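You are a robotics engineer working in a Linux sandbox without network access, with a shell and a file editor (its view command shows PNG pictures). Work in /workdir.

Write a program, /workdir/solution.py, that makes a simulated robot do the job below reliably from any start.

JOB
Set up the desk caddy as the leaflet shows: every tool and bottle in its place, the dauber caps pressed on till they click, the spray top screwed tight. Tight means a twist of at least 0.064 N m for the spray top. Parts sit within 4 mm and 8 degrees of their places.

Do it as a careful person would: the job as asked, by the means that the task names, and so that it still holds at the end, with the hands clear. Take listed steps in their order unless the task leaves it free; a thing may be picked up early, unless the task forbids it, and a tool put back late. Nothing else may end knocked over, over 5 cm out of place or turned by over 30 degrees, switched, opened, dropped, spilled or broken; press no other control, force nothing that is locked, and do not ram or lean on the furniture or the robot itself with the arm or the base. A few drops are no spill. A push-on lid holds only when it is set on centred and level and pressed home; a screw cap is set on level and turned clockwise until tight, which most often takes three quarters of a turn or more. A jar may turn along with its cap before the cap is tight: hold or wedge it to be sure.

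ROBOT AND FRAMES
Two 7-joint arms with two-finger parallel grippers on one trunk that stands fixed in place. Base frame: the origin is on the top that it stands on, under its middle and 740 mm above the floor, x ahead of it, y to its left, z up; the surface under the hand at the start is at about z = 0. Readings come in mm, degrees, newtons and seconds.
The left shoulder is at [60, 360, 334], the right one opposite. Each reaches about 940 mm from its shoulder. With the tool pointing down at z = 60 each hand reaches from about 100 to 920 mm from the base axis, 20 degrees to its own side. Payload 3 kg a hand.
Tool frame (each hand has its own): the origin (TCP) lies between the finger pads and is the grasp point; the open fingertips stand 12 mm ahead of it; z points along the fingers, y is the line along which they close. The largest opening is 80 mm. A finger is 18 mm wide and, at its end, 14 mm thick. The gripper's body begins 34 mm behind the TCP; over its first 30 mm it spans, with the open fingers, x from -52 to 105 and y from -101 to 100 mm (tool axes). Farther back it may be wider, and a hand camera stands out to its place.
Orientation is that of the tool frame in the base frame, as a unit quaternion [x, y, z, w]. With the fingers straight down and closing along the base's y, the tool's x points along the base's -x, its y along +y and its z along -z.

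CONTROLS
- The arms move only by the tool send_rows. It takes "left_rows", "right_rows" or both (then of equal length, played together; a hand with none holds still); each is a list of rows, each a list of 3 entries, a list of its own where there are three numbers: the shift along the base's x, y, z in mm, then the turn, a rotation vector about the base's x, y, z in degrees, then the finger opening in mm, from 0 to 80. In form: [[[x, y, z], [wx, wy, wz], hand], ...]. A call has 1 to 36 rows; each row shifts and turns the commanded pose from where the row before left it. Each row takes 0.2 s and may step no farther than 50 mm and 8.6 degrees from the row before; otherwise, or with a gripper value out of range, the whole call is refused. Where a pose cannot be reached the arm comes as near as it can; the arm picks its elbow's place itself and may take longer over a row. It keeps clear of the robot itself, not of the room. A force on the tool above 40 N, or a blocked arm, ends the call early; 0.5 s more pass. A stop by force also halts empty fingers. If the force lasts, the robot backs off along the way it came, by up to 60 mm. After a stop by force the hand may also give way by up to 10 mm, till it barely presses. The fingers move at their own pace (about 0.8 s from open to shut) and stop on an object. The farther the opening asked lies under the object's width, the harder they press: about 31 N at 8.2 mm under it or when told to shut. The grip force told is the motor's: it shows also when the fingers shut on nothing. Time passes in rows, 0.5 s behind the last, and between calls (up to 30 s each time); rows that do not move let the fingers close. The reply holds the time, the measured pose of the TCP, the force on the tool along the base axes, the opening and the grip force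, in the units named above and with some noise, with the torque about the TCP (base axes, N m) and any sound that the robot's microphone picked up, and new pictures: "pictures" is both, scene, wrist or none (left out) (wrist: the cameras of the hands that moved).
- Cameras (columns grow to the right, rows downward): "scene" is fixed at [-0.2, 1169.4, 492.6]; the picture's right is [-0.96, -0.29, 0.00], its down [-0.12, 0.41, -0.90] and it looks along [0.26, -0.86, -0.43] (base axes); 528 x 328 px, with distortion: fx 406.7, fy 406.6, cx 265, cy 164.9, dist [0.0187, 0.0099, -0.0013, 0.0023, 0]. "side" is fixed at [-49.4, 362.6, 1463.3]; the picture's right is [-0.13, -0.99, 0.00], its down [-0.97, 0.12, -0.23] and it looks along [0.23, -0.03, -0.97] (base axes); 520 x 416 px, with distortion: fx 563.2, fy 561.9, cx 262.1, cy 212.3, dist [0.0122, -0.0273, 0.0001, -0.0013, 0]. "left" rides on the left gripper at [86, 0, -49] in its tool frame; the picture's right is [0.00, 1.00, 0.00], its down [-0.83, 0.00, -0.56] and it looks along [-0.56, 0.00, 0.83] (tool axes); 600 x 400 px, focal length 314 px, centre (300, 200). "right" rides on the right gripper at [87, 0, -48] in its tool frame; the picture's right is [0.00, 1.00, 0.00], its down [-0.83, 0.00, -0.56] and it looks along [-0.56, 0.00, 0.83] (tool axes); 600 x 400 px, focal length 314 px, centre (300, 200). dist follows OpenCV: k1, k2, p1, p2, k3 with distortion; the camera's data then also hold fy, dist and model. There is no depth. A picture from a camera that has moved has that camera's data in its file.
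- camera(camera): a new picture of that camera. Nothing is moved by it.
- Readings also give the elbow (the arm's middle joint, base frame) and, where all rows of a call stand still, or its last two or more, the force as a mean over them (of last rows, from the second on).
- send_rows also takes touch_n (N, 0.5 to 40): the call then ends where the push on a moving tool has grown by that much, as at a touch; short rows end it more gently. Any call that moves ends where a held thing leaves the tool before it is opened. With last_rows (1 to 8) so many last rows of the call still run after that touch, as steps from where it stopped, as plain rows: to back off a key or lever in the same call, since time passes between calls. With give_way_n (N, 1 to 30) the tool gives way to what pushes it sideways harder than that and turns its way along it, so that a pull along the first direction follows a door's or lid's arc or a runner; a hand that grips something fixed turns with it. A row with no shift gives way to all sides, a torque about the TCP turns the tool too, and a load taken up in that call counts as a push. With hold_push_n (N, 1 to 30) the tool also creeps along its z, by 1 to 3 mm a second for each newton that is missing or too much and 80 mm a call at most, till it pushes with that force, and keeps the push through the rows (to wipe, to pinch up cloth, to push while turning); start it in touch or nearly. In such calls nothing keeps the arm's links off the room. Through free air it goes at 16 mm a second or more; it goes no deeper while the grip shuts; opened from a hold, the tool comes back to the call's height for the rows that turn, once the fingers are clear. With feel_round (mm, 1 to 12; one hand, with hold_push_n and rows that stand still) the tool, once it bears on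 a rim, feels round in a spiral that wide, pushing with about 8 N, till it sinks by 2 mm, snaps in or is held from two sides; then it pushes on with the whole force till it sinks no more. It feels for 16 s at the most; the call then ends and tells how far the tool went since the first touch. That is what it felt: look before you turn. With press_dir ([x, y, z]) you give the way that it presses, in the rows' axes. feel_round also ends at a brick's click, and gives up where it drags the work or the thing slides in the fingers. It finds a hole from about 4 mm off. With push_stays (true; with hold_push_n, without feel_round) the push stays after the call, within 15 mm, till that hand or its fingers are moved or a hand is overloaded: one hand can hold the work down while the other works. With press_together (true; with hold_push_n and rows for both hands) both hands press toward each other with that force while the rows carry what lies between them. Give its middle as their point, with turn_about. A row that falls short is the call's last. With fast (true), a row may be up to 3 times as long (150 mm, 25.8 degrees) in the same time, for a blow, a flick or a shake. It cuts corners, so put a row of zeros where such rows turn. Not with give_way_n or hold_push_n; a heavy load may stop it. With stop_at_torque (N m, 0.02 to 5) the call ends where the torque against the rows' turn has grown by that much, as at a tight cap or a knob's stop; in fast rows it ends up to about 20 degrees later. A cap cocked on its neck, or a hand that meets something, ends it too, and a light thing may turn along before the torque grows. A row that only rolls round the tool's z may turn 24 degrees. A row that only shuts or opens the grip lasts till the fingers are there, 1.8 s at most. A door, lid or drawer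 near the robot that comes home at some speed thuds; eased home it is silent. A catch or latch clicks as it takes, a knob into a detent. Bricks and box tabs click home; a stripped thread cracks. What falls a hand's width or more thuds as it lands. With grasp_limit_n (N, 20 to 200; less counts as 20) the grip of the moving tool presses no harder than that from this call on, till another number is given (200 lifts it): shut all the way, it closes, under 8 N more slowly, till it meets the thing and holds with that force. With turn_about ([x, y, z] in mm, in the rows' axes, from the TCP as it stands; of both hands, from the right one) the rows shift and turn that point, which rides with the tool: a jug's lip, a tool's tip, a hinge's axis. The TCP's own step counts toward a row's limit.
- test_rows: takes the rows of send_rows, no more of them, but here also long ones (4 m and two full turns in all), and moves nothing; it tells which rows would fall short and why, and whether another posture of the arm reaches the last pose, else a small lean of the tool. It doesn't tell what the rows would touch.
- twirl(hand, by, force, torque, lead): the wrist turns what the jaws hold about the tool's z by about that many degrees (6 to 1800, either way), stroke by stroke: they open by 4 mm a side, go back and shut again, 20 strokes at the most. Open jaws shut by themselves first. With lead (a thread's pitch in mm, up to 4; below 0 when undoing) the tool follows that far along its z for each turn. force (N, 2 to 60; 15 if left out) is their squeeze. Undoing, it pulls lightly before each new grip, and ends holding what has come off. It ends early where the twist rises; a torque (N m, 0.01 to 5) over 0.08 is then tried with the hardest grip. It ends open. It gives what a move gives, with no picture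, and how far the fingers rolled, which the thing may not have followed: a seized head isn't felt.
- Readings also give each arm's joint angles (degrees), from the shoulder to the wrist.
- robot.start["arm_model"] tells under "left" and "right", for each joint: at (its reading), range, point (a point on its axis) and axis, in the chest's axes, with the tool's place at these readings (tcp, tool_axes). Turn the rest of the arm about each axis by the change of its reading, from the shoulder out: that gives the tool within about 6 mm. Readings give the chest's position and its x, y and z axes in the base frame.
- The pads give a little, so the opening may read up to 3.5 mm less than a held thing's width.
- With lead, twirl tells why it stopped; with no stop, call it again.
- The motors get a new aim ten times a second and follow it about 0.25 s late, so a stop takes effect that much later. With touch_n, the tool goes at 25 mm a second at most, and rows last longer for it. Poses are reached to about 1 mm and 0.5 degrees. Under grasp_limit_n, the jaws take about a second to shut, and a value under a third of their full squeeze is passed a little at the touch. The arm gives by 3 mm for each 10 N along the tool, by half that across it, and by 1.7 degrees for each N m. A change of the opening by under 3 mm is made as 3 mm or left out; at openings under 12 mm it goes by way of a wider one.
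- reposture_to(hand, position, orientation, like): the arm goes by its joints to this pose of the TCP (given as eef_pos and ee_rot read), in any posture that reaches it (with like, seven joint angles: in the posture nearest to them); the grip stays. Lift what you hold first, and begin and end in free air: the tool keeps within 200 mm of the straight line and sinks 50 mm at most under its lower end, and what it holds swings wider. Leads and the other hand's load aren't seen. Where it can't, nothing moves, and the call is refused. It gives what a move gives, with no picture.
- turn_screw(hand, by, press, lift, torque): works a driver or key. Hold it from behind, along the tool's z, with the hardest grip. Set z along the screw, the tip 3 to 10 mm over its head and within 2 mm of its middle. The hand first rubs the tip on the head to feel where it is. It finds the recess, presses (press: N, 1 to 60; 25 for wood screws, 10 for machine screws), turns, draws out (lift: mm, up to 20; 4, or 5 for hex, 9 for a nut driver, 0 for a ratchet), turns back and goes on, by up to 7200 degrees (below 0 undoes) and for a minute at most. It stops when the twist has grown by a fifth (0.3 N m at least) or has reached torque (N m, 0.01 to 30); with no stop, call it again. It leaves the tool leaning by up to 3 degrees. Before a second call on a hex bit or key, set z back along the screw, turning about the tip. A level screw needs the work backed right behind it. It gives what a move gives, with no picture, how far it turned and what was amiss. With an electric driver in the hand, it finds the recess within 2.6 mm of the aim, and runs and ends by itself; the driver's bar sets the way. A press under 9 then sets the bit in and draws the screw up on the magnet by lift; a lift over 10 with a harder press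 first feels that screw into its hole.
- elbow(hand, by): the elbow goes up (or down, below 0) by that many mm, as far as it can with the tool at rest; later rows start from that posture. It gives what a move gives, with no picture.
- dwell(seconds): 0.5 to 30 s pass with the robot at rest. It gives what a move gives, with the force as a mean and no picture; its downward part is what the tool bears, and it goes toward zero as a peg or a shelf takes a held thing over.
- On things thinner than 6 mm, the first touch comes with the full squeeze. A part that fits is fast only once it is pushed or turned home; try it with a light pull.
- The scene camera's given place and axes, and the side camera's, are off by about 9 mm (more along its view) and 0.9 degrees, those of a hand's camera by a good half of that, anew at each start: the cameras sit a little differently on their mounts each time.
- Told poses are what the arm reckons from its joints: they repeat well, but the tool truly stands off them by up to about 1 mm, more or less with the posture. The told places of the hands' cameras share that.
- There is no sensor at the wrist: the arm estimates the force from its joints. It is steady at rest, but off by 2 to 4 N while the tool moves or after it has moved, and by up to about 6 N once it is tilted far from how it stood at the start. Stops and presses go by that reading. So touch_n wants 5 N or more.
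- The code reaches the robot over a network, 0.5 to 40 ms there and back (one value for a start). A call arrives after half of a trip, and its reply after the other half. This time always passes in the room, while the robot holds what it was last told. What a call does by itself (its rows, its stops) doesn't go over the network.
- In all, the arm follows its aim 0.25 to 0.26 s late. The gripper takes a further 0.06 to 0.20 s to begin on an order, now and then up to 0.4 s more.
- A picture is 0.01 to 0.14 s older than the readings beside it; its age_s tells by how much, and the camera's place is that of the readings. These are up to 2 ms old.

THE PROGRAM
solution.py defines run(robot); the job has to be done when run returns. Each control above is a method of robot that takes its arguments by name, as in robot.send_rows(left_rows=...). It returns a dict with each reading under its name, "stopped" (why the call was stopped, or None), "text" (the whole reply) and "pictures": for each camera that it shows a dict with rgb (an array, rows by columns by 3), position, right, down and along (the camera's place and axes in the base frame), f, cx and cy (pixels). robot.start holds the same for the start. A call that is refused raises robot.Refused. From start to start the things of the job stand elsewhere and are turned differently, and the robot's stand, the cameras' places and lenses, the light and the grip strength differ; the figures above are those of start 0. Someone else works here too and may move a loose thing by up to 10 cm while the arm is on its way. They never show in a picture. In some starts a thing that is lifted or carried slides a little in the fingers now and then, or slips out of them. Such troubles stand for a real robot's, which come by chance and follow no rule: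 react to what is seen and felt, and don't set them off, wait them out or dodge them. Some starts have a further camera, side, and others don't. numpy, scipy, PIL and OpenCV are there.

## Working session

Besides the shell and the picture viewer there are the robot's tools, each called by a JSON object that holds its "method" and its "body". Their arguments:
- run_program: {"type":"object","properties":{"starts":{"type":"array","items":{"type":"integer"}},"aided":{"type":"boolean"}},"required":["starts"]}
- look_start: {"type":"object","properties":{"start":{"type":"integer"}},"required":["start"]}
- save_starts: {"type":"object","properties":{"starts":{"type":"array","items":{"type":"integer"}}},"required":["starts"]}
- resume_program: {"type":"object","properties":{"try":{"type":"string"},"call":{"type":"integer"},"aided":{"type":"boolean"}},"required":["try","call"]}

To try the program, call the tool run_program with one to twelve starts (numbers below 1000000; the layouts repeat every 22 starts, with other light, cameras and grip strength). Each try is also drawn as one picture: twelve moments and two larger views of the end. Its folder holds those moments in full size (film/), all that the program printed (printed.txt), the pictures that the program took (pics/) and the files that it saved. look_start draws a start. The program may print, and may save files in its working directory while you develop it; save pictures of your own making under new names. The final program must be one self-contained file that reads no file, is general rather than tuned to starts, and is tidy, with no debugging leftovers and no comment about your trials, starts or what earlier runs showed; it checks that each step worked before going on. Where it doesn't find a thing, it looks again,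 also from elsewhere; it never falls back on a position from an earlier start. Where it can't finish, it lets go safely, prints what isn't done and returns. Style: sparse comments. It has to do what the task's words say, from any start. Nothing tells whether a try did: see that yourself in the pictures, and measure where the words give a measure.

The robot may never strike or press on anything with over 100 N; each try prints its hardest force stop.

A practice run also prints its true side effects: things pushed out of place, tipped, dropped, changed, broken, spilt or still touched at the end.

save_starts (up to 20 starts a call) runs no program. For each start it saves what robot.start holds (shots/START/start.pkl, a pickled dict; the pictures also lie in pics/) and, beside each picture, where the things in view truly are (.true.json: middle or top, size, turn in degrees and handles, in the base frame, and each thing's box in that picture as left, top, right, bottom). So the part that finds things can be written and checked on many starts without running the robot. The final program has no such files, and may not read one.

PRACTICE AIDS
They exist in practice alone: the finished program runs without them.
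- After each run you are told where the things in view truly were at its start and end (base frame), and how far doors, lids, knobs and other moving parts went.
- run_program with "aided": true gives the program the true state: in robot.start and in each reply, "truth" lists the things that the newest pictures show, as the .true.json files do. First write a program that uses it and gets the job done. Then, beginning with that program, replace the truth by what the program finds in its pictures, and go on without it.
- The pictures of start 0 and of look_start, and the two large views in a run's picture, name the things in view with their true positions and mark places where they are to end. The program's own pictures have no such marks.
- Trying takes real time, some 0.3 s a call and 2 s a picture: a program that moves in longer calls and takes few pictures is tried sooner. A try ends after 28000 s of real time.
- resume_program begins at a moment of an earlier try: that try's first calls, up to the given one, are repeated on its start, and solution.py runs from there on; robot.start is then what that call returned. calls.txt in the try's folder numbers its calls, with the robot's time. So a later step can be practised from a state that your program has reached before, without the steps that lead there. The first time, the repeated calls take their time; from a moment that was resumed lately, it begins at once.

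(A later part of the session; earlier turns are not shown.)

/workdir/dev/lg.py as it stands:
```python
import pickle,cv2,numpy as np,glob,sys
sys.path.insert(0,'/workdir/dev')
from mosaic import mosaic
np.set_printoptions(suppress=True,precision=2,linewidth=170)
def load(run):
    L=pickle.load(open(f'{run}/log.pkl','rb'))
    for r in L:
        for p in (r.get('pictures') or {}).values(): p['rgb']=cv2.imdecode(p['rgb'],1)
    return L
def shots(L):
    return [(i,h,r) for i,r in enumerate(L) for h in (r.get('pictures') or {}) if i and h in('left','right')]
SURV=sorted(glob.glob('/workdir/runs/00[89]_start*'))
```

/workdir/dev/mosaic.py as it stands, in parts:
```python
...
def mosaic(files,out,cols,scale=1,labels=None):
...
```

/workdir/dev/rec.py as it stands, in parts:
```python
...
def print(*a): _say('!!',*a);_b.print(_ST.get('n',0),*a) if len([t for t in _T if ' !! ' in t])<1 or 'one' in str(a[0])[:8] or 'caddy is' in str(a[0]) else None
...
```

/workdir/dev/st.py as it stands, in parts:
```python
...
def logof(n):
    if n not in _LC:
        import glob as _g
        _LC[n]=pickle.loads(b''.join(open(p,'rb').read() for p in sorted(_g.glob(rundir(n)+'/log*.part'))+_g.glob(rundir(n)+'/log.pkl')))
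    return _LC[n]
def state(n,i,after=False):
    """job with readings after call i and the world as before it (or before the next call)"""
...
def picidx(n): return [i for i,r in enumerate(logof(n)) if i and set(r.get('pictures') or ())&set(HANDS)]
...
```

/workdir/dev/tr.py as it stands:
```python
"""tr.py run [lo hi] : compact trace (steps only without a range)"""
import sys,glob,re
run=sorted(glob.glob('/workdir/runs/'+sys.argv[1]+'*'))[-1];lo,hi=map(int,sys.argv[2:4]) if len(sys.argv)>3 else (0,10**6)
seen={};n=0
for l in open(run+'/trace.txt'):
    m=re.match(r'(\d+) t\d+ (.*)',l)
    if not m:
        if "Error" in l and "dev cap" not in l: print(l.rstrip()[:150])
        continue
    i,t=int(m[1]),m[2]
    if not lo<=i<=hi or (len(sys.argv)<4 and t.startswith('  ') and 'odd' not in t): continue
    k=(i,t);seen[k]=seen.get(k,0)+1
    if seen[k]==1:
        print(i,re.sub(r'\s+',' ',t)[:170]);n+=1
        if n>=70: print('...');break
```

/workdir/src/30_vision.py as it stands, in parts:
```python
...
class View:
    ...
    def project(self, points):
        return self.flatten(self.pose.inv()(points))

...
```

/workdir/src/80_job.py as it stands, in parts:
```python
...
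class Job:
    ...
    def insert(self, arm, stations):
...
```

```bash
cd /workdir && cat src/80_job.py
```

```text
# ---------------------------------------------------------------- the job

PITCH, TIGHT, NOTCH = 3.0, 0.085, 15
PECKS = [(0, 0), (1.7, 0), (-1.7, 0), (0, 2), (0, -2), (3.4, 0), (-3.4, 0), (0, 4), (0, -4)]


class Job:
    def __init__(self, robot):
        readings = dict(robot.start)
        self.arms = [Arm(name, robot, readings) for name in HANDS]
        self.world = World([arm.chain.shoulder for arm in self.arms])
        self.planner = Planner(self.world, self.arms)
        self.pilot = Pilot(self.planner)
        self.lookout = Lookout(self.pilot)
        self.things = [self.world[name] for name in SEATS]

    def holder(self, thing):
        return next((arm for arm in self.arms if arm.held is thing), None)

    def done(self, thing):
        return thing.seated and not thing.doubted and (thing.fast or thing.kind not in ("cap", "spray top"))

    def reach(self, thing, pick):
        """Grips a thing after a close look at it; gives the height from which the hand came down."""
        arm, grip, planned = pick.arm, pick.grip, levelled(thing, thing.pose)
        hover = hover_over(thing, planned, grip)
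        station = self.pilot.travel(arm, pick.stations, hover, grip.opening)
        hold, view = station.tool.inv() @ planned, arm.look()
        found = self.lookout.spot(thing, [view], around(thing.centre, 120))
        if found and thing.kind == "cap":
            thing.pose = by_mouth(thing.pose, view)
        goal = levelled(thing, thing.pose) @ hold.inv()
        self.lookout.audit(view)
        thing.doubted = not found or norm(goal.p - station.tool.p) > 12
        if norm(goal.p - station.tool.p) > 6 or norm(rotvec(goal.R @ station.tool.R.T)) > 8 or not (found and arm.can_glide(goal)):
            raise Setback("it isn't where it was")
        if arm.feel((goal.raised(hover - 2), 5), (goal, 5)) and arm.pose.p[2] > goal.p[2] + 2:
            self.planner.barred.append((arm, station.tool))
            raise Bump(arm)
        off = arm.pose.inv()(goal.p) * (1, 0, 1)
        arm.grasp(thing, hold.shifted(off), grip)
        return hover

    def take(self, thing, pick):
        arm, hover = pick.arm, self.reach(thing, pick)
        self.lookout.check_hold(arm, [arm.glide(arm.pose.raised(hover), mm=10, look=True)])

    def shove(self, thing, arm, stations, shift):
        """Pushes a thing along the desk with the shut fingertips."""
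        station = self.pilot.travel(arm, stations, 40, 0)
        self.planner.barred.append((arm, station.tool))
        if not arm.can_glide(station.tool, station.tool.shifted(0.7 * shift)):
            raise NoWay(f"the {arm.name} hand can't push it that way")
        arm.set_fingers(0)
        if not arm.feel((station.tool, 5)):
            arm.feel((station.tool.shifted(shift), 4), force=10)
        moved, back = (arm.pose.p - station.tool.p) * (1, 1, 0), arm.pose.shifted(-6 * unit(shift))
        self.world.lose(thing, thing.centre + moved)
        arm.glide(back, back.raised(40), mm=10)
        if norm(moved) < 15:
            raise Setback("it won't slide")

    def hand_over(self, giver, taken, stations):
        thing, taker, opening = giver.held, self.planner.other(giver), taken.opening + 12
        self.pilot.travel(giver, stations[:1])
        self.pilot.travel(taker, stations[1:], opening=opening, alone=False)
        giver.glide(backed(stations[0].tool, -MEETING_GAP))

        def seen_from(tool):
            return taker.glide(tool, look=True).without(*giver.screens(), edge=3)

        try:
            views = [seen_from(stations[1].tool @ Pose((0, aside, 0))) for aside in (-35, 35)]
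            self.lookout.check_hold(giver, views)
            goal = thing.pose @ taken.pose
            if not hands_fit(giver.grip(), taken, 7) or not taker.can_glide(stations[1].tool, backed(goal, 45), goal):
                raise Setback("the hands can't meet")
            taker.glide(stations[1].tool)
            views.append(seen_from(backed(goal, 45)))
            goal = fit(thing.shape, thing.pose, views, (1, 1, 1, 0.5, 0.5, 0.5), slack=1.5)[0] @ taken.pose
            if taker.feel((goal, 5)):
                raise Bump(taker)
            taker.grasp(thing, taken.pose.inv().shifted(taker.pose.inv()(goal.p) * (1, 0, 1)), taken)
        except Setback:
            self.planner.barred.append((taker, stations[1].tool))
            taker.set_fingers(opening)
            taker.glide(stations[1].tool)
            raise
        giver.let_go(giver.grip().opening + 10)
        giver.glide(stations[0].tool)
        taker.glide(backed(taker.pose, 50))

    def release(self, arm):
        """Lets go of what has been set down, and gives the view from above it."""
        thing, grip = arm.held, arm.grip()
        arm.ease()
        arm.let_go(grip.opening)
        return arm.glide(arm.pose.raised(hover_over(thing, thing.pose, grip)), mm=15, look=True)

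    def put_down(self, arm, stations, pose):
        thing = arm.held
        self.pilot.travel(arm, stations, 40)
        self.lookout.check_hold(arm, [arm.look()])
        lows = [(arm.pose @ hold)(thing.shape.corners)[:, 2].min() for hold in (arm.hold, arm.slid or arm.hold)]
        arm.feel((arm.pose.raised(5 - min(lows)), 4), (arm.pose.raised(-max(lows) - 5), 1.5), force=6)
        view = self.release(arm)
        near = thing.centre
        thing.pose = pose.shifted((near - pose(thing.shape.centre)) * (1, 1, 0))
        if not self.lookout.spot(thing, [view], around(near, 40)):
            self.world.lose(thing, near)

    def aim(self, arm):
        """The tool's pose with the held thing in its seat, by a fresh look at both, and whether its own camera looked."""
        thing, seat = arm.held, None
        plain = thing.kind not in (*TOOLS, "divider") and not arm.balks
        plain = plain and arm.sees(self.world.seat(thing)(UP * SEATS[thing.name].depth))
        for own in (True, False, True) if plain else (False, True):
            views = [arm.look()] if own else self.lookout.witness(arm)
            if views:
                self.lookout.check_hold(arm, views, over_seat=True)
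                seat = None if plain and arm.slid else self.lookout.sight_seat(thing, views)
            if seat:
                break
            plain = False
        else:
            host = self.world[SEATS[thing.name].host]
            host.doubted = self.world["caddy"].doubted = True
            raise Setback(f"the {host.name} doesn't look as it should")
        if thing.shape.order:
            R = min(seat.R @ spins_of(thing), key=lambda R: norm(rotvec(R @ thing.pose.R.T)))
        else:
            R = aligned(thing.pose.R[:, 2], UP) @ thing.pose.R
        return Pose(seat.p, R) @ arm.hold.inv(), own

    def lower(self, arm, goal, depth):
        """Lowers the load gently past the rim and on till it stands; gives how far above its seat it ends."""
        legs = [(goal.raised(depth + up), mm) for up, mm in ((9, 4), (4, 2), (-4, 1))]
        if not arm.feel(*(leg for leg in legs if leg[0].p[2] < arm.pose.p[2] - 1), force=6):
            arm.feel(*[(goal.raised(4), 5)] * (depth > 14), (goal.raised(-5), 2))
        return arm.pose.p[2] - goal.p[2]

    def find_way_in(self, arm, goal):
        """Lowers the load into its seat, feeling for the way where it meets a rim; tells whether it got there."""
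        kind, depth = arm.held.kind, SEATS[arm.held.name].depth
        slack = 0.4 * depth if kind in TOOLS else 4 if kind == "spray top" else 3
        above, would_drag = self.lower(arm, goal, depth), kind in ("spray top", *TOOLS)
        for x, y in PECKS if would_drag else ():
            if slack < above < depth + 5:
                aside = goal.shifted(rz(heading(goal.R[:, 1]) - 90) @ (x, y, 0))
                arm.glide(arm.pose.at_height(goal.p[2] + depth + 5), aside.raised(depth + 5), mm=6)
                above = self.lower(arm, aside, depth)
        if not would_drag and slack < above < depth + 5:
            arm.send(arm.still(10), hold_push_n=10, press_dir=[0, 0, -1], feel_round=4)
            arm.feel((arm.pose.at_height(goal.p[2] - 5), 3))
        return abs(arm.pose.p[2] - goal.p[2]) < slack

    def insert(self, arm, stations):
        thing, depth = arm.held, SEATS[arm.held.name].depth
        station = self.pilot.travel(arm, stations, depth + HOVER)
        for _ in range(3):
            goal, own = self.aim(arm)
            if norm(goal.p - station.tool.p) > 10 or norm(rotvec(goal.R @ station.tool.R.T)) > 6:
                raise Setback("it has shifted in the fingers")
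            above = goal.raised(depth + 12)
            if not own or (norm((above.p - arm.pose.p)[:2]) < 3 and norm(rotvec(goal.R @ arm.pose.R.T)) < 1.5):
                break
            arm.glide(above, mm=10)
        if not self.find_way_in(arm, goal):
            arm.ease()
            arm.glide(arm.pose.at_height(max(arm.pose.p[2] + 10, goal.p[2] + depth + HOVER)), mm=10)
            raise Setback("it won't go in")
        if thing.kind == "spray top":
            return self.screw(arm)
        view = self.release(arm)
        thing.pose, thing.host, thing.fast = self.world.seat(thing), self.world[SEATS[thing.name].host], "snap" in arm.heard
        seen = thing.kind in TOOLS or self.lookout.sight(thing, [view], LIKELY)
        thing.doubted = thing.kind == "cup" or arm.balks > 0 or not seen

    def press(self, cap):
        """Pushes a cap home with the shut fingertips."""
        top = cap.pose(UP * cap.shape.height)
        options = [(stations[0].cost + 3 * arm.parked, arm, stations) for arm in self.arms
                   if (stations := self.planner.press_points(arm, top))]
        if not options:
            raise Impasse("no hand gets at it")
        _, arm, stations = min(options, key=lambda option: option[0])
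        station = self.pilot.travel(arm, stations, 10, 0)
        arm.set_fingers(0)
        arm.heard = ""
        arm.feel((station.tool.raised(-9), 2))
        for _ in range(14):
            if "snap" not in arm.heard:
                arm.bear(32)
        cap.fast, proud = "snap" in arm.heard, arm.pose.p[2] > station.tool.p[2]
        arm.ease()
        arm.glide(station.tool.raised(10), mm=10)
        if not cap.fast:
            cap.doubted, cap.host = True, None if proud else cap.host
            raise Setback("it didn't click")

    def screw(self, arm):
        """Turns the top on its neck till it is tight, pushing on it so that the bottle stands fast."""
        top, start, width = arm.held, arm.pose, arm.width
        axis, twists, before = Pose(top.pose.p), top.twists, len(top.twists)
        arm.held, top.host = None, self.world[SEATS[top.name].host]
        relief = self.world.relief(top, top.host)

        def rolled(angle, notches):
            sunk = np.diff(np.minimum(7, PITCH * NOTCH / 360 * np.array([before, notches])))
            return (axis @ Pose(R=rz(angle)) @ axis.inv() @ start).raised(-sunk[0])

        def free(sense):
            chain = arm.chain
            for angle in range(NOTCH, 121, NOTCH):
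                tool, wrist = rolled(sense * angle, 99), arm.posture[6] - sense * angle * chain.axis[6, 2]
                room = self.planner.room(tool.p[None], tool.R[None], 30, relief)[0]
                if np.isinf(room) or not chain.low[6] + 2 < wrist < chain.high[6] - 2 or not arm.can_glide(tool):
                    return angle - NOTCH
            return 120

        def rise(count):
            """How far the last twists lie over those of the first turn, when the thread was loose."""
            return np.mean(twists[-count:]) - np.mean(twists[:26]) if len(twists) > 40 else 0.0

        fore = free(-1)
        back = min(free(1), 120 - fore) if fore < 120 else 0
        first, push = 0, 19
        while True:
            for _ in range(7):
                if arm.push < push - 4:
                    arm.bear(push + 4)
            for angle in range(first, -fore, -NOTCH):
                arm.bear(push, -NOTCH, turn_about=((axis.p - rolled(angle, 0).p) * (1, 1, 0)).tolist())
                twists.append(float(arm.reading("wrist_torque")[2]))
            top.fast = bool(max(rise(8) - 0.06, rise(16), rise(40) + 0.015) > TIGHT)
            if len(twists) > 55 and rise(8) < 0.11:
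                push = min(push + 3, 28)
            arm.ease()
            arm.set_fingers(width + 8)
            if top.fast or len(twists) > before + 140 or fore + back == 0:
                break
            first, again = back, rolled(back, len(twists))
            arm.glide(arm.pose.towards(again, 0.1))
            arm.glide(again)
            arm.set_fingers(0)
            if abs(arm.width - width) > 3:
                top.doubted = True
                raise Setback("it isn't on its neck")
        top.pose = self.world.seat(top).raised(-6)
        view = arm.glide(arm.pose.raised(40), mm=15, look=True)
        top.doubted = not self.lookout.sight(top, [view], LIKELY)
        if not top.fast:
            raise Impasse("it doesn't feel tight")

    def carry_on(self, arm, errand):
        """One step onward with what the hand holds."""
        grip = arm.grip()
        stations = errand.seatings(arm, grip)
        direct = stations[0].cost if stations and arm.balks < 3 else np.inf
        for cost, taken in islice(errand.passes(arm, grip), 12) if direct > PASS_COST + 3 else ():
            meeting = self.planner.meeting(arm, grip, taken, MEETING_GAP) if cost + 2 < direct else None
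            if meeting:
                return self.hand_over(arm, taken, meeting)
        rest = errand.rest(arm, grip) if errand.resting_cost(grip) + 3 < direct else None
        if rest:
            return self.put_down(arm, *rest)
        if not stations:
            raise Setback("there is nowhere to put it")
        return self.insert(arm, stations)

    def blocker(self, thing):
        """A loose thing that is in the way of taking this one."""
        loose = [other for other in self.things if other is not thing and other.pose is not None and other.host is None
                 and norm(other.centre - thing.centre) < 180]
        loose.sort(key=lambda other: norm(other.centre - thing.centre))
        for count in range(1, 4):
            for others in combinations(loose, count):
                if Errand(self.planner, thing, relief=self.world.relief(thing, *others)).reaching_cost(25) < 25:
                    return others[0]
        return None

    def step(self, thing, to_seat):
        """Does the next thing that this one needs."""
        needed = (self.world["caddy"], self.world[SEATS[thing.name].host], thing)
        for other in self.world.things.values():
            if other.doubted or (other.pose is None and other in needed):
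                return self.lookout.seek(other)
        if thing.seated and thing.kind == "cap":
            return self.press(thing)
        errand = Errand(self.planner, thing, self.world.seat(thing) if to_seat else None)
        arm = self.holder(thing)
        if arm:
            return self.carry_on(arm, errand)
        pick = errand.pick(relays=not thing.seated)
        if pick.arm and thing.seated:
            self.reach(thing, pick)
            return self.screw(pick.arm)
        if pick.arm:
            return self.take(thing, pick)
        if thing.seated:
            raise Impasse("no hand gets at it")
        blocker = self.blocker(thing)
        if blocker:
            return self.set_aside(blocker)
        pick = errand.pinch()
        if pick.arm:
            self.take(thing, pick)
            return self.abandon(pick.arm)
        shove = errand.shove()
        if not shove:
            raise Impasse("no hand gets at it")
        return self.shove(thing, *shove)

    def persist(self, thing, to_seat, finished):
        setbacks = 0
        for _ in range(40):
            if finished():
                return
            try:
                self.step(thing, to_seat)
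            except Setback as setback:
                print(f"{thing.name}: {setback}")
                self.recover(setback)
                setbacks += 0.5 if isinstance(setback, NoWay) else 1
                if setbacks > 7 or isinstance(setback, Impasse):
                    break
        for arm in self.arms:
            if arm.held:
                self.abandon(arm)

    def set_aside(self, thing):
        place = thing.centre
        self.persist(thing, False, lambda: thing.pose is not None and not self.holder(thing) and norm(thing.centre - place) > 40)

    def recover(self, setback):
        if isinstance(setback, Dropped):
            arm, thing = setback.arm, setback.arm.held
            self.world.lose(thing, arm.pose.p)
            arm.let_go(arm.opening + 20)
            arm.call("dwell", seconds=5)
        for thing in self.world.things.values() if isinstance(setback, Bump) else ():
            if thing.pose is not None and thing.host is None and thing.name != "leaflet" and not self.holder(thing):
                thing.doubted |= thing.name == "caddy" or bool(norm(thing.centre - setback.place) < 80 + thing.shape.reach)
        for arm in self.arms:
            arm.balks += not isinstance(setback, NoWay)
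            if not arm.held and not arm.parked and arm.pose.p[2] < 120:
                with suppress(Setback):
                    if arm.opening == 0 and arm.width > 1:
                        arm.set_fingers(arm.width + 10)
                    arm.glide(arm.pose.raised(20), mm=10)

    def abandon(self, arm):
        """Sets down what can't be brought to its seat."""
        for _ in range(3):
            try:
                rest = arm.held and Errand(self.planner, arm.held).rest(arm, arm.grip())
                if rest:
                    self.put_down(arm, *rest)
            except Setback as setback:
                self.recover(setback)
        if arm.held:
            thing = arm.held
            with suppress(Setback):
                arm.feel((arm.pose.at_height(10), 5))
                self.release(arm)
            arm.held = None
            self.world.lose(thing, arm.pose.p)

    def clear_ways(self, first):
        """Moves aside what would be harder to reach once the things before it, from this one on, stand in the caddy."""
        start = self.things.index(first)
        for k, thing in list(enumerate(self.things))[start + 1:]:
            if thing.pose is not None and not thing.seated:
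                now = Errand(self.planner, thing)
                later = Errand(self.planner, thing, relief=self.world.relief(thing, as_seated=self.things[start:k]))
                cost = later.reaching_cost(16)
                if cost > 16 and (min(now.reaching_cost(), now.pinch().cost) + 3 < cost
                                  or (start and np.isinf(cost) and self.blocker(thing))):
                    self.set_aside(thing)

    def get_bearings(self):
        for scatter in (0, 40, 60):
            try:
                return self.lookout.take_stock(scatter)
            except Setback as setback:
                print(f"Looking round: {setback}")
        raise Impasse("the desk can't be made out")

    def work(self):
        self.get_bearings()
        for _ in range(3):
            for thing in self.things:
                host = self.world[SEATS[thing.name].host]
                if not self.done(thing) and (host.seated or host.name == "caddy"):
                    if thing in self.things[:2]:
                        self.clear_ways(thing)
                    self.planner.barred.clear()
                    self.persist(thing, True, lambda: self.done(thing))
            self.lookout.inspect()
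            if all(map(self.done, self.things)):
                break

    def withdraw(self):
        for arm in self.arms:
            with suppress(Setback):
                self.pilot.park(arm)


def run(robot):
    job = Job(robot)
    try:
        job.work()
    except Setback as setback:
        print(f"Stopped: {setback}")
    job.withdraw()
    left = [thing.name for thing in job.things if not job.done(thing)]
    print("Not done: " + ", ".join(left) if left else "The caddy is set up.")
```

```bash
cd /workdir && cat dev/st.py dev/sv.py dev/rec.py dev/build.py; ls runs | tail -30
```

```text
from v import *
class _R:
    class Refused(Exception): pass
    def test_rows(s,**k): return {'text':''}
_LC={}
def rundir(n): return sorted(glob.glob('/workdir/runs/'+n+'*'))[-1]
def logof(n):
    if n not in _LC:
        import glob as _g
        _LC[n]=pickle.loads(b''.join(open(p,'rb').read() for p in sorted(_g.glob(rundir(n)+'/log*.part'))+_g.glob(rundir(n)+'/log.pkl')))
    return _LC[n]
def state(n,i,after=False):
    """job with readings after call i and the world as before it (or before the next call)"""
    L=logof(n);r=_R();r.start=L[0];j=Job(r);rd=j.arms[0].readings
    for x in L[:i+1]: rd.update({k:v for k,v in x.items() if k!='pictures'})
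    w=L[min(i+after,len(L)-1)]['world'];W=j.world;W.wall=w['wall'];P=lambda a:a and Pose(*a)
    for name,(p,h,f) in w['things'].items(): W[name].pose,W[name].host,W[name].fast=P(p),h and W[h],f
    W.clutter=np.kron(L[0]['clutter'],np.ones((5,5),np.float32));W.bulk=np.kron(L[0]['bulk'],np.ones((5,5)))>0
    for a in j.arms:
        e,t,h,hold,tk,a.opening=w['arms'][a.name];a.camera.error,a.camera.tables=P(e),(list(t) if isinstance(t,list) else [np.array(L[40]['world']['arms'][a.name][1])]*6)
        a.held,a.hold,a.taken=h and W[h],P(hold),tk and tuple(map(P,tk))
        if a.held: a.held.pose=a.pose@a.hold
    j.arm=j.view=None
    for a in j.arms:
        p=(L[i].get('pictures') or {}).get(a.name)
        if p: j.arm,j.view=a,a.view({'pictures':{a.name:{**p,'rgb':cv2.imdecode(p['rgb'],1)}}})
    j.rec=L[i];return j
def picidx(n): return [i for i,r in enumerate(logof(n)) if i and set(r.get('pictures') or ())&set(HANDS)]
def views_of(n,lo,hi):
    out=[]
    for i in picidx(n):
        if lo<=i<=hi:
            j=state(n,i,True);out.append(j.view.without(*j.lookout.backdrop(j.arm),edge=1))
    return out
"""sv.py cols scale[/box] run:i[-j][:names] ...  draws the model's outlines (after the call's processing)"""
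import sys; sys.path.insert(0,'/workdir/dev')
from st import *
ims=[];lab=[];sc,_,box=sys.argv[2].partition('/');sc=float(sc)
for a in sys.argv[3:]:
    n,i,*rest=a.split(':');lo,_,hi=i.partition('-')
    for i in [i for i in picidx(n) if int(lo)<=i<=int(hi or lo)]:
        j=state(n,i,True);W=j.world;v=j.view;held=[x.held for x in j.arms];mid=None
        im=cv2.resize(v.rgb[...,::-1],None,fx=sc,fy=sc,interpolation=cv2.INTER_CUBIC)
        for t in W.things.values():
            if t.pose is None or t.name=='leaflet' or (rest and not any(t.name.startswith(x) for x in rest[0].split(','))): continue
            if rest and t.name.startswith(rest[0].split(',')[0]): mid=(v.project(t.centre)[0]+.5)*sc
            P=outline(t.shape,t.pose,v,W.relief(*held,t,clutter=False).hides if t not in held else None)[0]
            for u in ((v.project(P)[0]+.5)*sc).astype(int):
                if u.min()>=0: im[u[1]:u[1]+1+(sc>2.4),u[0]:u[0]+1+(sc>2.4)]=(0,0,255) if t in held else (0,255,255)
        if box:
            mid=np.clip(mid if mid is not None else (0,0),0,im.shape[1::-1]);im=cv2.getRectSubPix(im,(int(box),)*2,(int(mid[0])+.5,int(mid[1])+.5))[::-1,::-1]
        ims.append(np.ascontiguousarray(im));lab.append(f'{n[-3:]}:{i}{j.arm.name[0]}')
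mosaic(ims,'/workdir/view/a.png',int(sys.argv[1]),1,lab)
import pickle as _pickle, traceback as _tb, time as _time, builtins as _b
CAP_T,CAP_N=2100,14
_T=[];LOG=[];_ST={}
def _say(*a):
    _T.append('%d t%.0f '%(_ST.get('n',0),_ST.get('t',0))+' '.join(str(x) for x in a))
    with open('trace.txt','a') as f: f.write(_T[-1]+'\n')
def print(*a): _say('!!',*a);_b.print(_ST.get('n',0),*a) if len([t for t in _T if ' !! ' in t])<1 or 'one' in str(a[0])[:8] or 'caddy is' in str(a[0]) else None
def _world():
    j=_ST.get('job')
    if not j: return None
    tp=lambda q:None if q is None else (q.p.copy(),q.R.copy())
    return {'things':{n:(tp(t.pose),t.host and t.host.name,t.fast) for n,t in j.world.things.items()},'wall':j.world.wall,
      'arms':{a.name:(tp(a.camera.error),a.camera.tables,a.held and a.held.name,tp(a.hold),a.taken and [tp(x) for x in a.taken],a.opening) for a in j.arms}}
class _Rec:
    def __init__(s,robot):
        s.r=robot; s.start=dict(robot.start); s.Refused=robot.Refused; LOG.append(s.strip(robot.start))
    def strip(s,r):
        r=dict(r); r['pictures']={c:{**p,'rgb':cv2.imencode('.png',p['rgb'],[cv2.IMWRITE_PNG_COMPRESSION,1])[1]} for c,p in (r.get('pictures') or {}).items()}; return r
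    def __getattr__(s,n):
        f=getattr(s.r,n)
        def g(**k):
            w=_world();_ST['n']=len(LOG)
            if _ST.get('t',0)>CAP_T or sum(' !! ' in t for t in _T)>CAP_N: raise RuntimeError('dev cap')
            try: r=f(**k)
            except s.Refused as e:
                LOG.append({'call':(n,k),'refused':str(e),'world':w});_say('refused',n,str(e)[:80]); raise
            LOG.append({**s.strip(r),'call':(n,k),'world':w});_ST['t']=r.get('clock',_ST.get('t',0))
            odd={a:b for a,b in r.items() if any(x in a for x in ('leant','hardest','heard','out of reach','felt','feel')) and 'every row' not in a}
            if odd: _say('  odd',str(odd)[:200])
            if n=='test_rows' and 'fall short' in r['text']: _say('  test',r['text'][r['text'].find('fall short'):][12:90])
            return r
        return g
def _wrap(cls,name,before=None,after=None):
    f=getattr(cls,name)
    def g(s,*a,**k):
        if before: _say(name,before(s,*a,**k))
        r=f(s,*a,**k)
        if after and (txt:=str(after(s,r,*a,**k)))!='[]': _say('  '+name,txt)
        return r
    setattr(cls,name,g)
def _gd(g):
    a=-g.R[:,2];return 's%.0f b%.0f y%.0f'%(g.p[2],np.degrees(np.arccos(np.clip(a[2],-1,1)))*(-1 if g.R[2,0]<0 else 1),heading(g.R[:,1])-90)
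def _pd(q): return None if q is None else '%s y%.1f t%.0f'%(q.p.round(1),twist(q.R),q.tilt())
def _dump():
    b=_pickle.dumps(LOG)
    for k in range(0,len(b),30000000): open('log%d.part'%(k//30000000),'wb').write(b[k:k+30000000])
HOOKS
_run=run
def run(robot):
    np.set_printoptions(suppress=True,precision=2,linewidth=170)
    robot=_Rec(robot)
    init=Job.__init__
    def keep(s,r): init(s,r);_ST['job']=s
    Job.__init__=keep
    try: _run(robot)
    except Exception as e: _say(_tb.format_exc());_b.print('CRASH',repr(e)[:80])
    finally:
        j=_ST.get('job');LOG[0]['clutter']=j and j.world.clutter[::5,::5];LOG[0]['bulk']=j and j.world.bulk[::5,::5];_dump()
"""build.py final | dev [extra files...]"""
import sys,glob
mode=sys.argv[1];extra=sys.argv[2:]
parts=[open(p).read() for p in sorted(glob.glob('/workdir/src/*.py'))+extra]
if mode!='final': parts.append(open('/workdir/dev/rec.py').read().replace('HOOKS',open('/workdir/dev/hooks.py').read()))
open('/workdir/solution.py','w').write('\n\n'.join(p.strip('\n')+'\n' for p in parts))
038_start351
038_start352
038_start353
039_start344
040_start354
040_start355
040_start357
040_start358
040_start359
040_start362
040_start366
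040_start368
040_start372
040_start373
040_start374
040_start375
041_start354
042_start354
043_start376
043_start378
043_start382
043_start383
043_start384
043_start385
043_start386
043_start387
043_start389
043_start391
043_start392
043_start393
```

```bash
cd /workdir && export OMP_NUM_THREADS=1 && python dev/tr.py 043_start384 560 760 | cut -c1-200 | head -60; python dev/sv.py 4 2/300 043_start384:600-690:dome
```

```text
560  bear [213.7 266.6 87.2] F[ 0. -6. 19.] Tz0.0
561  bear [213.7 267. 87.3] F[ 0. -7. 20.] Tz-0.01
562  bear [213.4 266.4 84.1] F[-0. -4. 15.] Tz0.07
563  bear [213.5 266.5 84. ] F[ 1. -4. 16.] Tz0.16
564  bear [213.5 266.5 83.9] F[ 1. -4. 18.] Tz0.08
565  bear [213.2 266.3 83.9] F[-1. -9. 23.] Tz0.23
566  bear [212.9 266.2 83.9] F[-2. -8. 21.] Tz0.11
572  bear [213.1 266. 86. ] F[ 2. -2. 5.] Tz-0.25
573  bear [213.3 266. 86. ] F[ 1. -1. 7.] Tz-0.26
574  bear [213.2 266.8 85.9] F[ 0. -4. 10.] Tz-0.1
575  bear [213.2 266.8 85.9] F[-0. -4. 12.] Tz-0.1
576  bear [213.2 266.9 85.9] F[ 1. -5. 16.] Tz-0.09
577  bear [213.2 267. 85.8] F[ 1. -6. 18.] Tz-0.09
578  bear [213.3 267.3 85.8] F[ 1. -6. 20.] Tz-0.1
579  bear [213.7 267.2 84.1] F[-2. -6. 19.] Tz0.25
580  bear [213.4 267.1 84.1] F[-0. -5. 21.] Tz0.05
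581  bear [213.4 267.2 84.1] F[-1. -8. 20.] Tz0.0
582  bear [213.6 267. 84.1] F[-2. -4. 22.] Tz0.18
583  bear [213.6 267.3 84.1] F[ 1. -8. 22.] Tz0.11
586  sight spray top [1.5 1.7 0. ] 0.0 0.57
586  screw (True, array([0.02, 0.01, 0.04, 0.03, 0.04, 0.02, 0.06, 0.06, 0.11, 0.12]))
586 take dome brush right s38 b30 y0 c14.1 at [20.9 97.6 0. ] y-0.0 t0
588  travel right [21. 97. 77.] c1.9 q[54, 27, 34, 129, 6, 51, 38]
589  sight dome brush [0.2 0. 0. ] -0.0 0.47
591  feel False left [ 0.2 0.7 -0.4] F[ 0. -2. 2.]
593  hold [-0.4 -0.1 -0.2] [0. 0. 0.] like 0.88 own w 50.8 
593 put_down dome brush right [220. -20. 0.] y0.0 t0
598  travel left [203. 755. 380.] c0.0 q[-69, -24, -1, 136, 0, 68, 0]
600 !! dome brush: it slipped out of the right hand
603 seek dome brush
605  travel right [232. 49. 193.] c0.4 q[34, 4, 25, 135, 23, 61, 38]
608  travel right [352. -3. 176.] c2.5 q[29, 4, 17, 138, 20, 48, -131]
609  find dome brush [232.6 20.7 0. ] y-0.0 t0 0.30
609  find dome brush [198.5 15.4 16.9] y104.5 t72 0.39
609  find dome brush [-24.9 58.8 30. ] y-0.0 t0 0.14
609  find dome brush [-74.2 47.2 46.9] y101.3 t72 0.20
609  find dome brush [ 75.5 -27.7 20. ] y-0.0 t0 0.12
609  find dome brush [ 2. 253.6 36.9] y83.8 t72 0.28
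609  find dome brush [70.9 28. 14. ] y0.0 t0 0.06
609  find dome brush [-16.6 262.7 30.9] y86.0 t72 0.28
609  find dome brush None 0.00
609  find dome brush [ 5.9 252.7 22.9] y87.1 t72 0.16
609  seek [198.5 15.4 16.9] y104.5 t72
609 take dome brush left s41 b45 y0 c9.5 at [198.5 15.4 16.9] y104.5 t72
616  travel right [ 204. -754. 380.] c0.0 q[-68, -24, -2, 136, -1, 68, 0]
619  travel left [235. 23. 75.] c1.1 q[39, 11, 17, 151, 40, 35, -146]
620  sight dome brush [3.1 0.3 0. ] -0.4 0.53
622  feel False left [-0. 0.1 0.7] F[-3. -1. -2.]
624 !! dome brush: it slipped out of the left hand
627 seek dome brush
629  travel left [192. 1. 185.] c0.2 q[38, -7, 45, 150, -36, 56, -43]
632  travel left [349. -28. 200.] c2.7 q[39, 4, 14, 134, 3, 49, -156]
633  find dome brush [238. 17.2 0. ] y-0.0 t0 0.29
633  find dome brush [203.3 9.2 16.9] y111.6 t72 0.28
633  find dome brush [ 80.8 -39. 30. ] y-0.0 t0 0.15
633  find dome brush [100.7 -15.7 46.9] y-59.1 t72 0.13
633  find dome brush [ 78.2 -23. 20. ] y-0.0 t0 0.11
633  find dome brush [ -7.8 254.6 36.9] y78.0 t72 0.32
633  find dome brush [137.5 215.6 14. ] y0.0 t0 0.12
633  find dome brush [ -0.2 250. 30.9] y75.9 t72 0.24
```

```bash
cd /workdir && export OMP_NUM_THREADS=1 && cat > dev/t_dome.py <<'EOF'
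import sys; sys.path.insert(0,'/workdir/dev')
from st import *
ims=[];lab=[]
for n,idx in (('043_start384',(606,609,620,623,630,633,636)),('043_start378',range(750,792))):
    L=logof(n)
    for i in picidx(n):
        if i in idx:
            j=state(n,i,True);v=j.view
            tr=[t for t in L[i].get('truth',[]) if 'dome' in str(t.get('name'))]
            if not tr: continue
            print(n,i,{k:x for k,x in tr[0].items() if k not in('boxes','box')})
            c=np.array(tr[0].get('middle') or tr[0].get('top'),float)
            uv,d=v.project(c)
            if not (0<uv[0]<600 and 0<uv[1]<400): continue
            s=int(45*v.f/d)
            im=cv2.getRectSubPix(np.ascontiguousarray(v.rgb[...,::-1]),(2*s,2*s),tuple(map(float,uv)))
            ims.append(cv2.resize(im,(280,280),interpolation=cv2.INTER_CUBIC)[::-1,::-1].copy());lab.append(f'{n[-3:]}:{i}')
mosaic(ims,'/workdir/view/a.png',5,1,lab)
EOF
python dev/t_dome.py | cut -c1-220
```

```text
043_start384 606 {'name': 'dome brush', 'centre': [225.0, 21.0, 26.0], 'size': [52.0, 52.0, 57.0], 'yaw': 116.0, 'tilt': 72, 'foot_top_z': [-17.0, 68.0]}Traceback (most recent call last):
  File "/workdir/dev/t_dome.py", line 13, in <module>
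    uv,d=v.project(c)
         ~~~~~~~~~^^^
  File "/workdir/src/30_vision.py", line 93, in project
    return self.flatten(self.pose.inv()(points))
                        ~~~~~~~~~~~~~~~^^^^^^^^
  File "/workdir/src/10_kin.py", line 75, in __call__
    return np.asarray(points, float) @ self.R.T + self.p
           ~~~~~~~~~~~~~~~~~~~~~~~~~~^~~~~~~~~~
ValueError: matmul: Input operand 0 does not have enough dimensions (has 0, gufunc core with signature (n?,k),(k,m?)->(n?,m?) requires 1)
```

```bash
cd /workdir && export OMP_NUM_THREADS=1 && sed -i "s/tr\[0\].get('middle') or tr\[0\].get('top')/tr[0]['centre']/" dev/t_dome.py && python dev/t_dome.py | cut -c1-170
```

```text
043_start384 606 {'name': 'dome brush', 'centre': [225.0, 21.0, 26.0], 'size': [52.0, 52.0, 57.0], 'yaw': 116.0, 'tilt': 72, 'foot_top_z': [-17.0, 68.0]}
043_start384 609 {'name': 'dome brush', 'centre': [225.0, 21.0, 26.0], 'size': [52.0, 52.0, 57.0], 'yaw': 116.0, 'tilt': 72, 'foot_top_z': [-17.0, 68.0]}
043_start384 620 {'name': 'dome brush', 'centre': [225.0, 21.0, 26.0], 'size': [52.0, 52.0, 57.0], 'yaw': 116.0, 'tilt': 72, 'foot_top_z': [-17.0, 68.0]}
043_start384 630 {'name': 'dome brush', 'centre': [230.0, 20.0, 26.0], 'size': [52.0, 52.0, 57.0], 'yaw': 110.0, 'tilt': 72, 'foot_top_z': [-17.0, 68.0]}
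043_start384 633 {'name': 'dome brush', 'centre': [230.0, 20.0, 26.0], 'size': [52.0, 52.0, 57.0], 'yaw': 110.0, 'tilt': 72, 'foot_top_z': [-17.0, 68.0]}
043_start384 636 {'name': 'dome brush', 'centre': [230.0, 20.0, 26.0], 'size': [52.0, 52.0, 57.0], 'yaw': 110.0, 'tilt': 72, 'foot_top_z': [-17.0, 68.0]}
043_start378 753 {'name': 'dome brush', 'centre': [379.0, -110.0, 26.0], 'size': [52.0, 52.0, 57.0], 'yaw': -71.0, 'tilt': 72, 'foot_top_z': [-8.0, 59.0]}
043_start378 756 {'name': 'dome brush', 'centre': [379.0, -110.0, 26.0], 'size': [52.0, 52.0, 57.0], 'yaw': -71.0, 'tilt': 72, 'foot_top_z': [-8.0, 59.0]}
043_start378 760 {'name': 'dome brush', 'centre': [379.0, -110.0, 26.0], 'size': [52.0, 52.0, 57.0], 'yaw': -71.0, 'tilt': 72, 'foot_top_z': [-8.0, 59.0]}
043_start378 763 {'name': 'dome brush', 'centre': [379.0, -110.0, 26.0], 'size': [52.0, 52.0, 57.0], 'yaw': -71.0, 'tilt': 72, 'foot_top_z': [-8.0, 59.0]}
043_start378 767 {'name': 'dome brush', 'centre': [379.0, -110.0, 26.0], 'size': [52.0, 52.0, 57.0], 'yaw': -71.0, 'tilt': 72, 'foot_top_z': [-8.0, 59.0]}
043_start378 770 {'name': 'dome brush', 'centre': [379.0, -110.0, 26.0], 'size': [52.0, 52.0, 57.0], 'yaw': -71.0, 'tilt': 72, 'foot_top_z': [-8.0, 59.0]}
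043_start378 773 {'name': 'dome brush', 'centre': [379.0, -110.0, 26.0], 'size': [52.0, 52.0, 57.0], 'yaw': -71.0, 'tilt': 72, 'foot_top_z': [-8.0, 59.0]}
043_start378 777 {'name': 'dome brush', 'centre': [379.0, -110.0, 26.0], 'size': [52.0, 52.0, 57.0], 'yaw': -71.0, 'tilt': 72, 'foot_top_z': [-8.0, 59.0]}
043_start378 780 {'name': 'dome brush', 'centre': [379.0, -110.0, 26.0], 'size': [52.0, 52.0, 57.0], 'yaw': -71.0, 'tilt': 72, 'foot_top_z': [-8.0, 59.0]}
```

View /workdir/view/a.png

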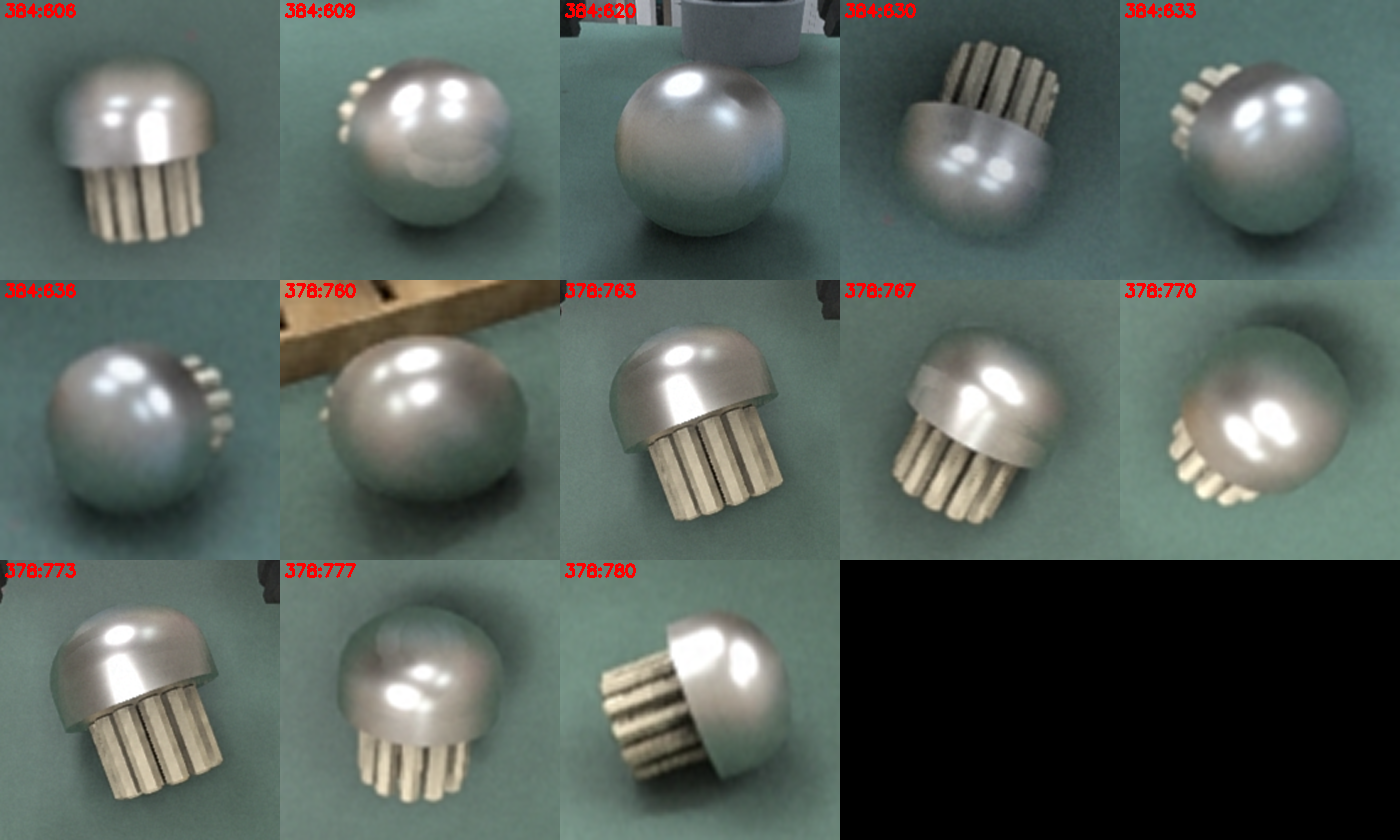

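```bash
cd /workdir && export OMP_NUM_THREADS=1 && cat dev/v.py | head -40; cat dev/fitcol.py | head -50; grep -l "dome brush: it slipped" runs/*/trace.txt; ls runs/040_start354 runs/043_start384 | head -30; grep -n "\.skin\|\.halo\|\.edges\b" src/*.py | cut -c1-150
```

```text
import sys,glob,time; sys.path.insert(0,'/workdir/dev')
from lg import *
np.set_printoptions(suppress=True,precision=1,linewidth=200)
for _f in sorted(glob.glob('/workdir/src/[1-9]*.py')): exec(compile(open(_f).read(),_f,'exec'))
def tpose(r,h): return Pose(r[h+'_eef_pos'],Rotation.from_quat(r[h+'_ee_rot']).as_matrix())
def fing(r,h):
    T=tpose(r,h);w=r[h+'_width']/2
    return [T([(x*a,s*(w+y),z) for x in(-1,1) for a,y,z in((9,0,12),(9,14,12),(9,0,-6),(11,20,-6),(12,4,-30),(15,60,-34))]) for s in(-1,1)]
def views_of(L,cams=None):
    cams=cams or {h:Camera() for h in HANDS}
    V=[]
    for i,h,r in shots(L):
        v=View(r['pictures'][h],cams[h],fing(r,h) if h+'_width' in r else ());v.i,v.h,v.r=i,h,r;V.append(v)
    return V,cams
def draw(v,items,scale=2,box=None):
    im=cv2.resize(v.rgb[...,::-1],None,fx=scale,fy=scale,interpolation=cv2.INTER_CUBIC);U=[]
    for s,p in items:
        P,n,_,_=outline(s,p,v);uv=(v.project(P)[0]+.5)*scale;U.append(uv)
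        for a in uv.astype(int): im[max(a[1],0):a[1]+1+(scale>3),max(a[0],0):a[0]+1+(scale>3)]=(0,255,255)
    if box:
        U=np.vstack(U)
        if len(U)<3: return None
        c=(U.min(0)+U.max(0))/2;im=cv2.getRectSubPix(im,(box,box),(float(int(c[0]))+.5,float(int(c[1]))+.5))
    return im
import os
def calibrated(run,redo=False):
    L=load(run);V,cams=views_of(L);f=run+'/cal.pkl';s=SHAPES['caddy']
    if os.path.exists(f) and not redo:
        d=pickle.load(open(f,'rb'))
        for h in HANDS: cams[h].error=Pose(*d[h])
        p=Pose(*d['caddy'])
    else:
        t=L[0]['truth'][0];p=flat_pose(*t['centre'][:2],0,t['yaw'])
        for sl in(10,3,1.5): p,sup=fit(s,p,V,(10,10,.2,.05,.05,5),slack=sl,cameras=list(cams.values()))
        pickle.dump({'caddy':(p.p,p.R),**{h:(cams[h].error.p,cams[h].error.R) for h in HANDS}},open(f,'wb'))
    V,cams=views_of(L,cams)
    return L,V,cams,p
NAMES={'desk caddy':'caddy','spotted cup':'cup','caddy divider':'divider','pocket ruler':'ruler','paper creaser':'creaser','mini mister':'mister','stamp scrubber':'scrubber','dauber cap':'cap'}
def truth_poses(r):
    out={}
import sys,re; sys.path.insert(0,'/workdir/dev')
from v import *
def gather(v,items,acc,n=400):
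    bal=cv2.GaussianBlur(v.camera.balance(v.rgb),(0,0),.7)
    for name,(s,p) in items.items():
        P,N,C=(a[:n] for a in s.skin);e=p.inv()(v.pose.p);ray=unit(e-P)
        ok=(ray*N).sum(1)>.35
        path=P[:,None]+ray[:,None]*np.geomspace(1.5,200,24)[:,None];ok&=~s.holds(path,0).any(1)
        W=p(path)
        for n2,(s2,p2) in items.items():
            if n2!=name and norm(p2.p-p.p)<150+s2.reach*2: ok&=~s2.holds(p2.inv()(W),.5).any(1)
        uv,d=v.project(p(P));ok&=(v.codes(uv)!=BLIND)&(d>30)
        px=bal[(uv[ok,1]+.5).astype(int),(uv[ok,0]+.5).astype(int)]
        for c in np.unique(C[ok]): acc.setdefault(c,[]).append(tints(px[C[ok]==c]))
    t=tints(bal[::12,::12].reshape(-1,3))[v.code[::12,::12].ravel()!=BLIND]
    acc.setdefault(0,[]).append(t[(norm(t[:,:2])<.11)&(t[:,2]>-1.3)])
def robust(X):
    m=np.median(X,0);S=np.cov(X.T)
    for _ in range(30):
        d=((X-m)@np.linalg.inv(S)*(X-m)).sum(1);w=7/(4+d);m=w@X/w.sum();S=(w[:,None]*(X-m)).T@(X-m)/len(X)
    return m,S
def write(acc):
    src=open('/workdir/src/20_shapes.py').read();names=list(COLOURS)
    for c,l in sorted(acc.items()):
        X=np.vstack(l)
        if len(X)<100 or c==0 or c>=len(COLOURS): continue
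        m,S=robust(X[::max(1,len(X)//20000)]);S=S*1.3+np.diag([.015,.015,.05])**2
        v=np.r_[m,np.linalg.cholesky(S)[np.tril_indices(3)]]
        t=', '.join(('%.2f'%a if i<3 else '%.3f'%a) for i,a in enumerate(v));print(names[c],len(X),t)
        src=re.sub(r'    "%s": \([^\n]*\),\n'%names[c],'    "%s": (%s),\n'%(names[c],t),src,count=1)
    open('/workdir/src/20_shapes.py','w').write(src)
if __name__=='__main__':
    acc={}
    for run in SURV:
        L,V,cams,p=calibrated(run);T=truth_poses(L[0]);T['caddy']=p
        if os.path.exists(run+'/found.pkl'): T={n:Pose(*a) for n,a in pickle.load(open(run+'/found.pkl','rb')).items()}
        items={n:(Thing(n).shape,q) for n,q in T.items()}
        for v in V: gather(v,items,acc)
    write(acc)
runs/036_start290/trace.txt
runs/043_start378/trace.txt
runs/043_start384/trace.txt
runs/043_start389/trace.txt
runs/040_start354:
calls.txt
film.png
printed.txt
solution.py
trace.txt

runs/043_start384:
calls.txt
film
film.png
log0.part
log1.part
log2.part
pics
printed.txt
solution.py
trace.txt
src/20_shapes.py:137:        self.skin = P[k], N[k], C[k]
src/20_shapes.py:140:        edges = [np.concatenate(v) for v in zip(*(part.edges(step, rng) for part in parts))]
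src/20_shapes.py:144:        self.edges = [v[bare & ~np.isin(c1, RAGGED) & ~np.isin(c2, RAGGED)] for v in edges]
src/20_shapes.py:148:        self.halo = halo[k], n1[k], n2[k], c1[k]
src/30_vision.py:106:    P, N, C = (v[:count] for v in shape.skin)
src/30_vision.py:107:    H, n1, n2, tint = (v[:count] for v in shape.halo)
src/30_vision.py:156:    P, _, C = shape.skin
src/30_vision.py:193:    P, T, n1, n2, c1, c2, bulging = shape.edges
src/40_world.py:43:    yaws, points = np.arange(0, 360, 3.0), pose(HANDLE.skin[0])
src/40_world.py:177:        P, N, C = thing.shape.skin
src/40_world.py:216:            skin = pose(shape.skin[0])
```

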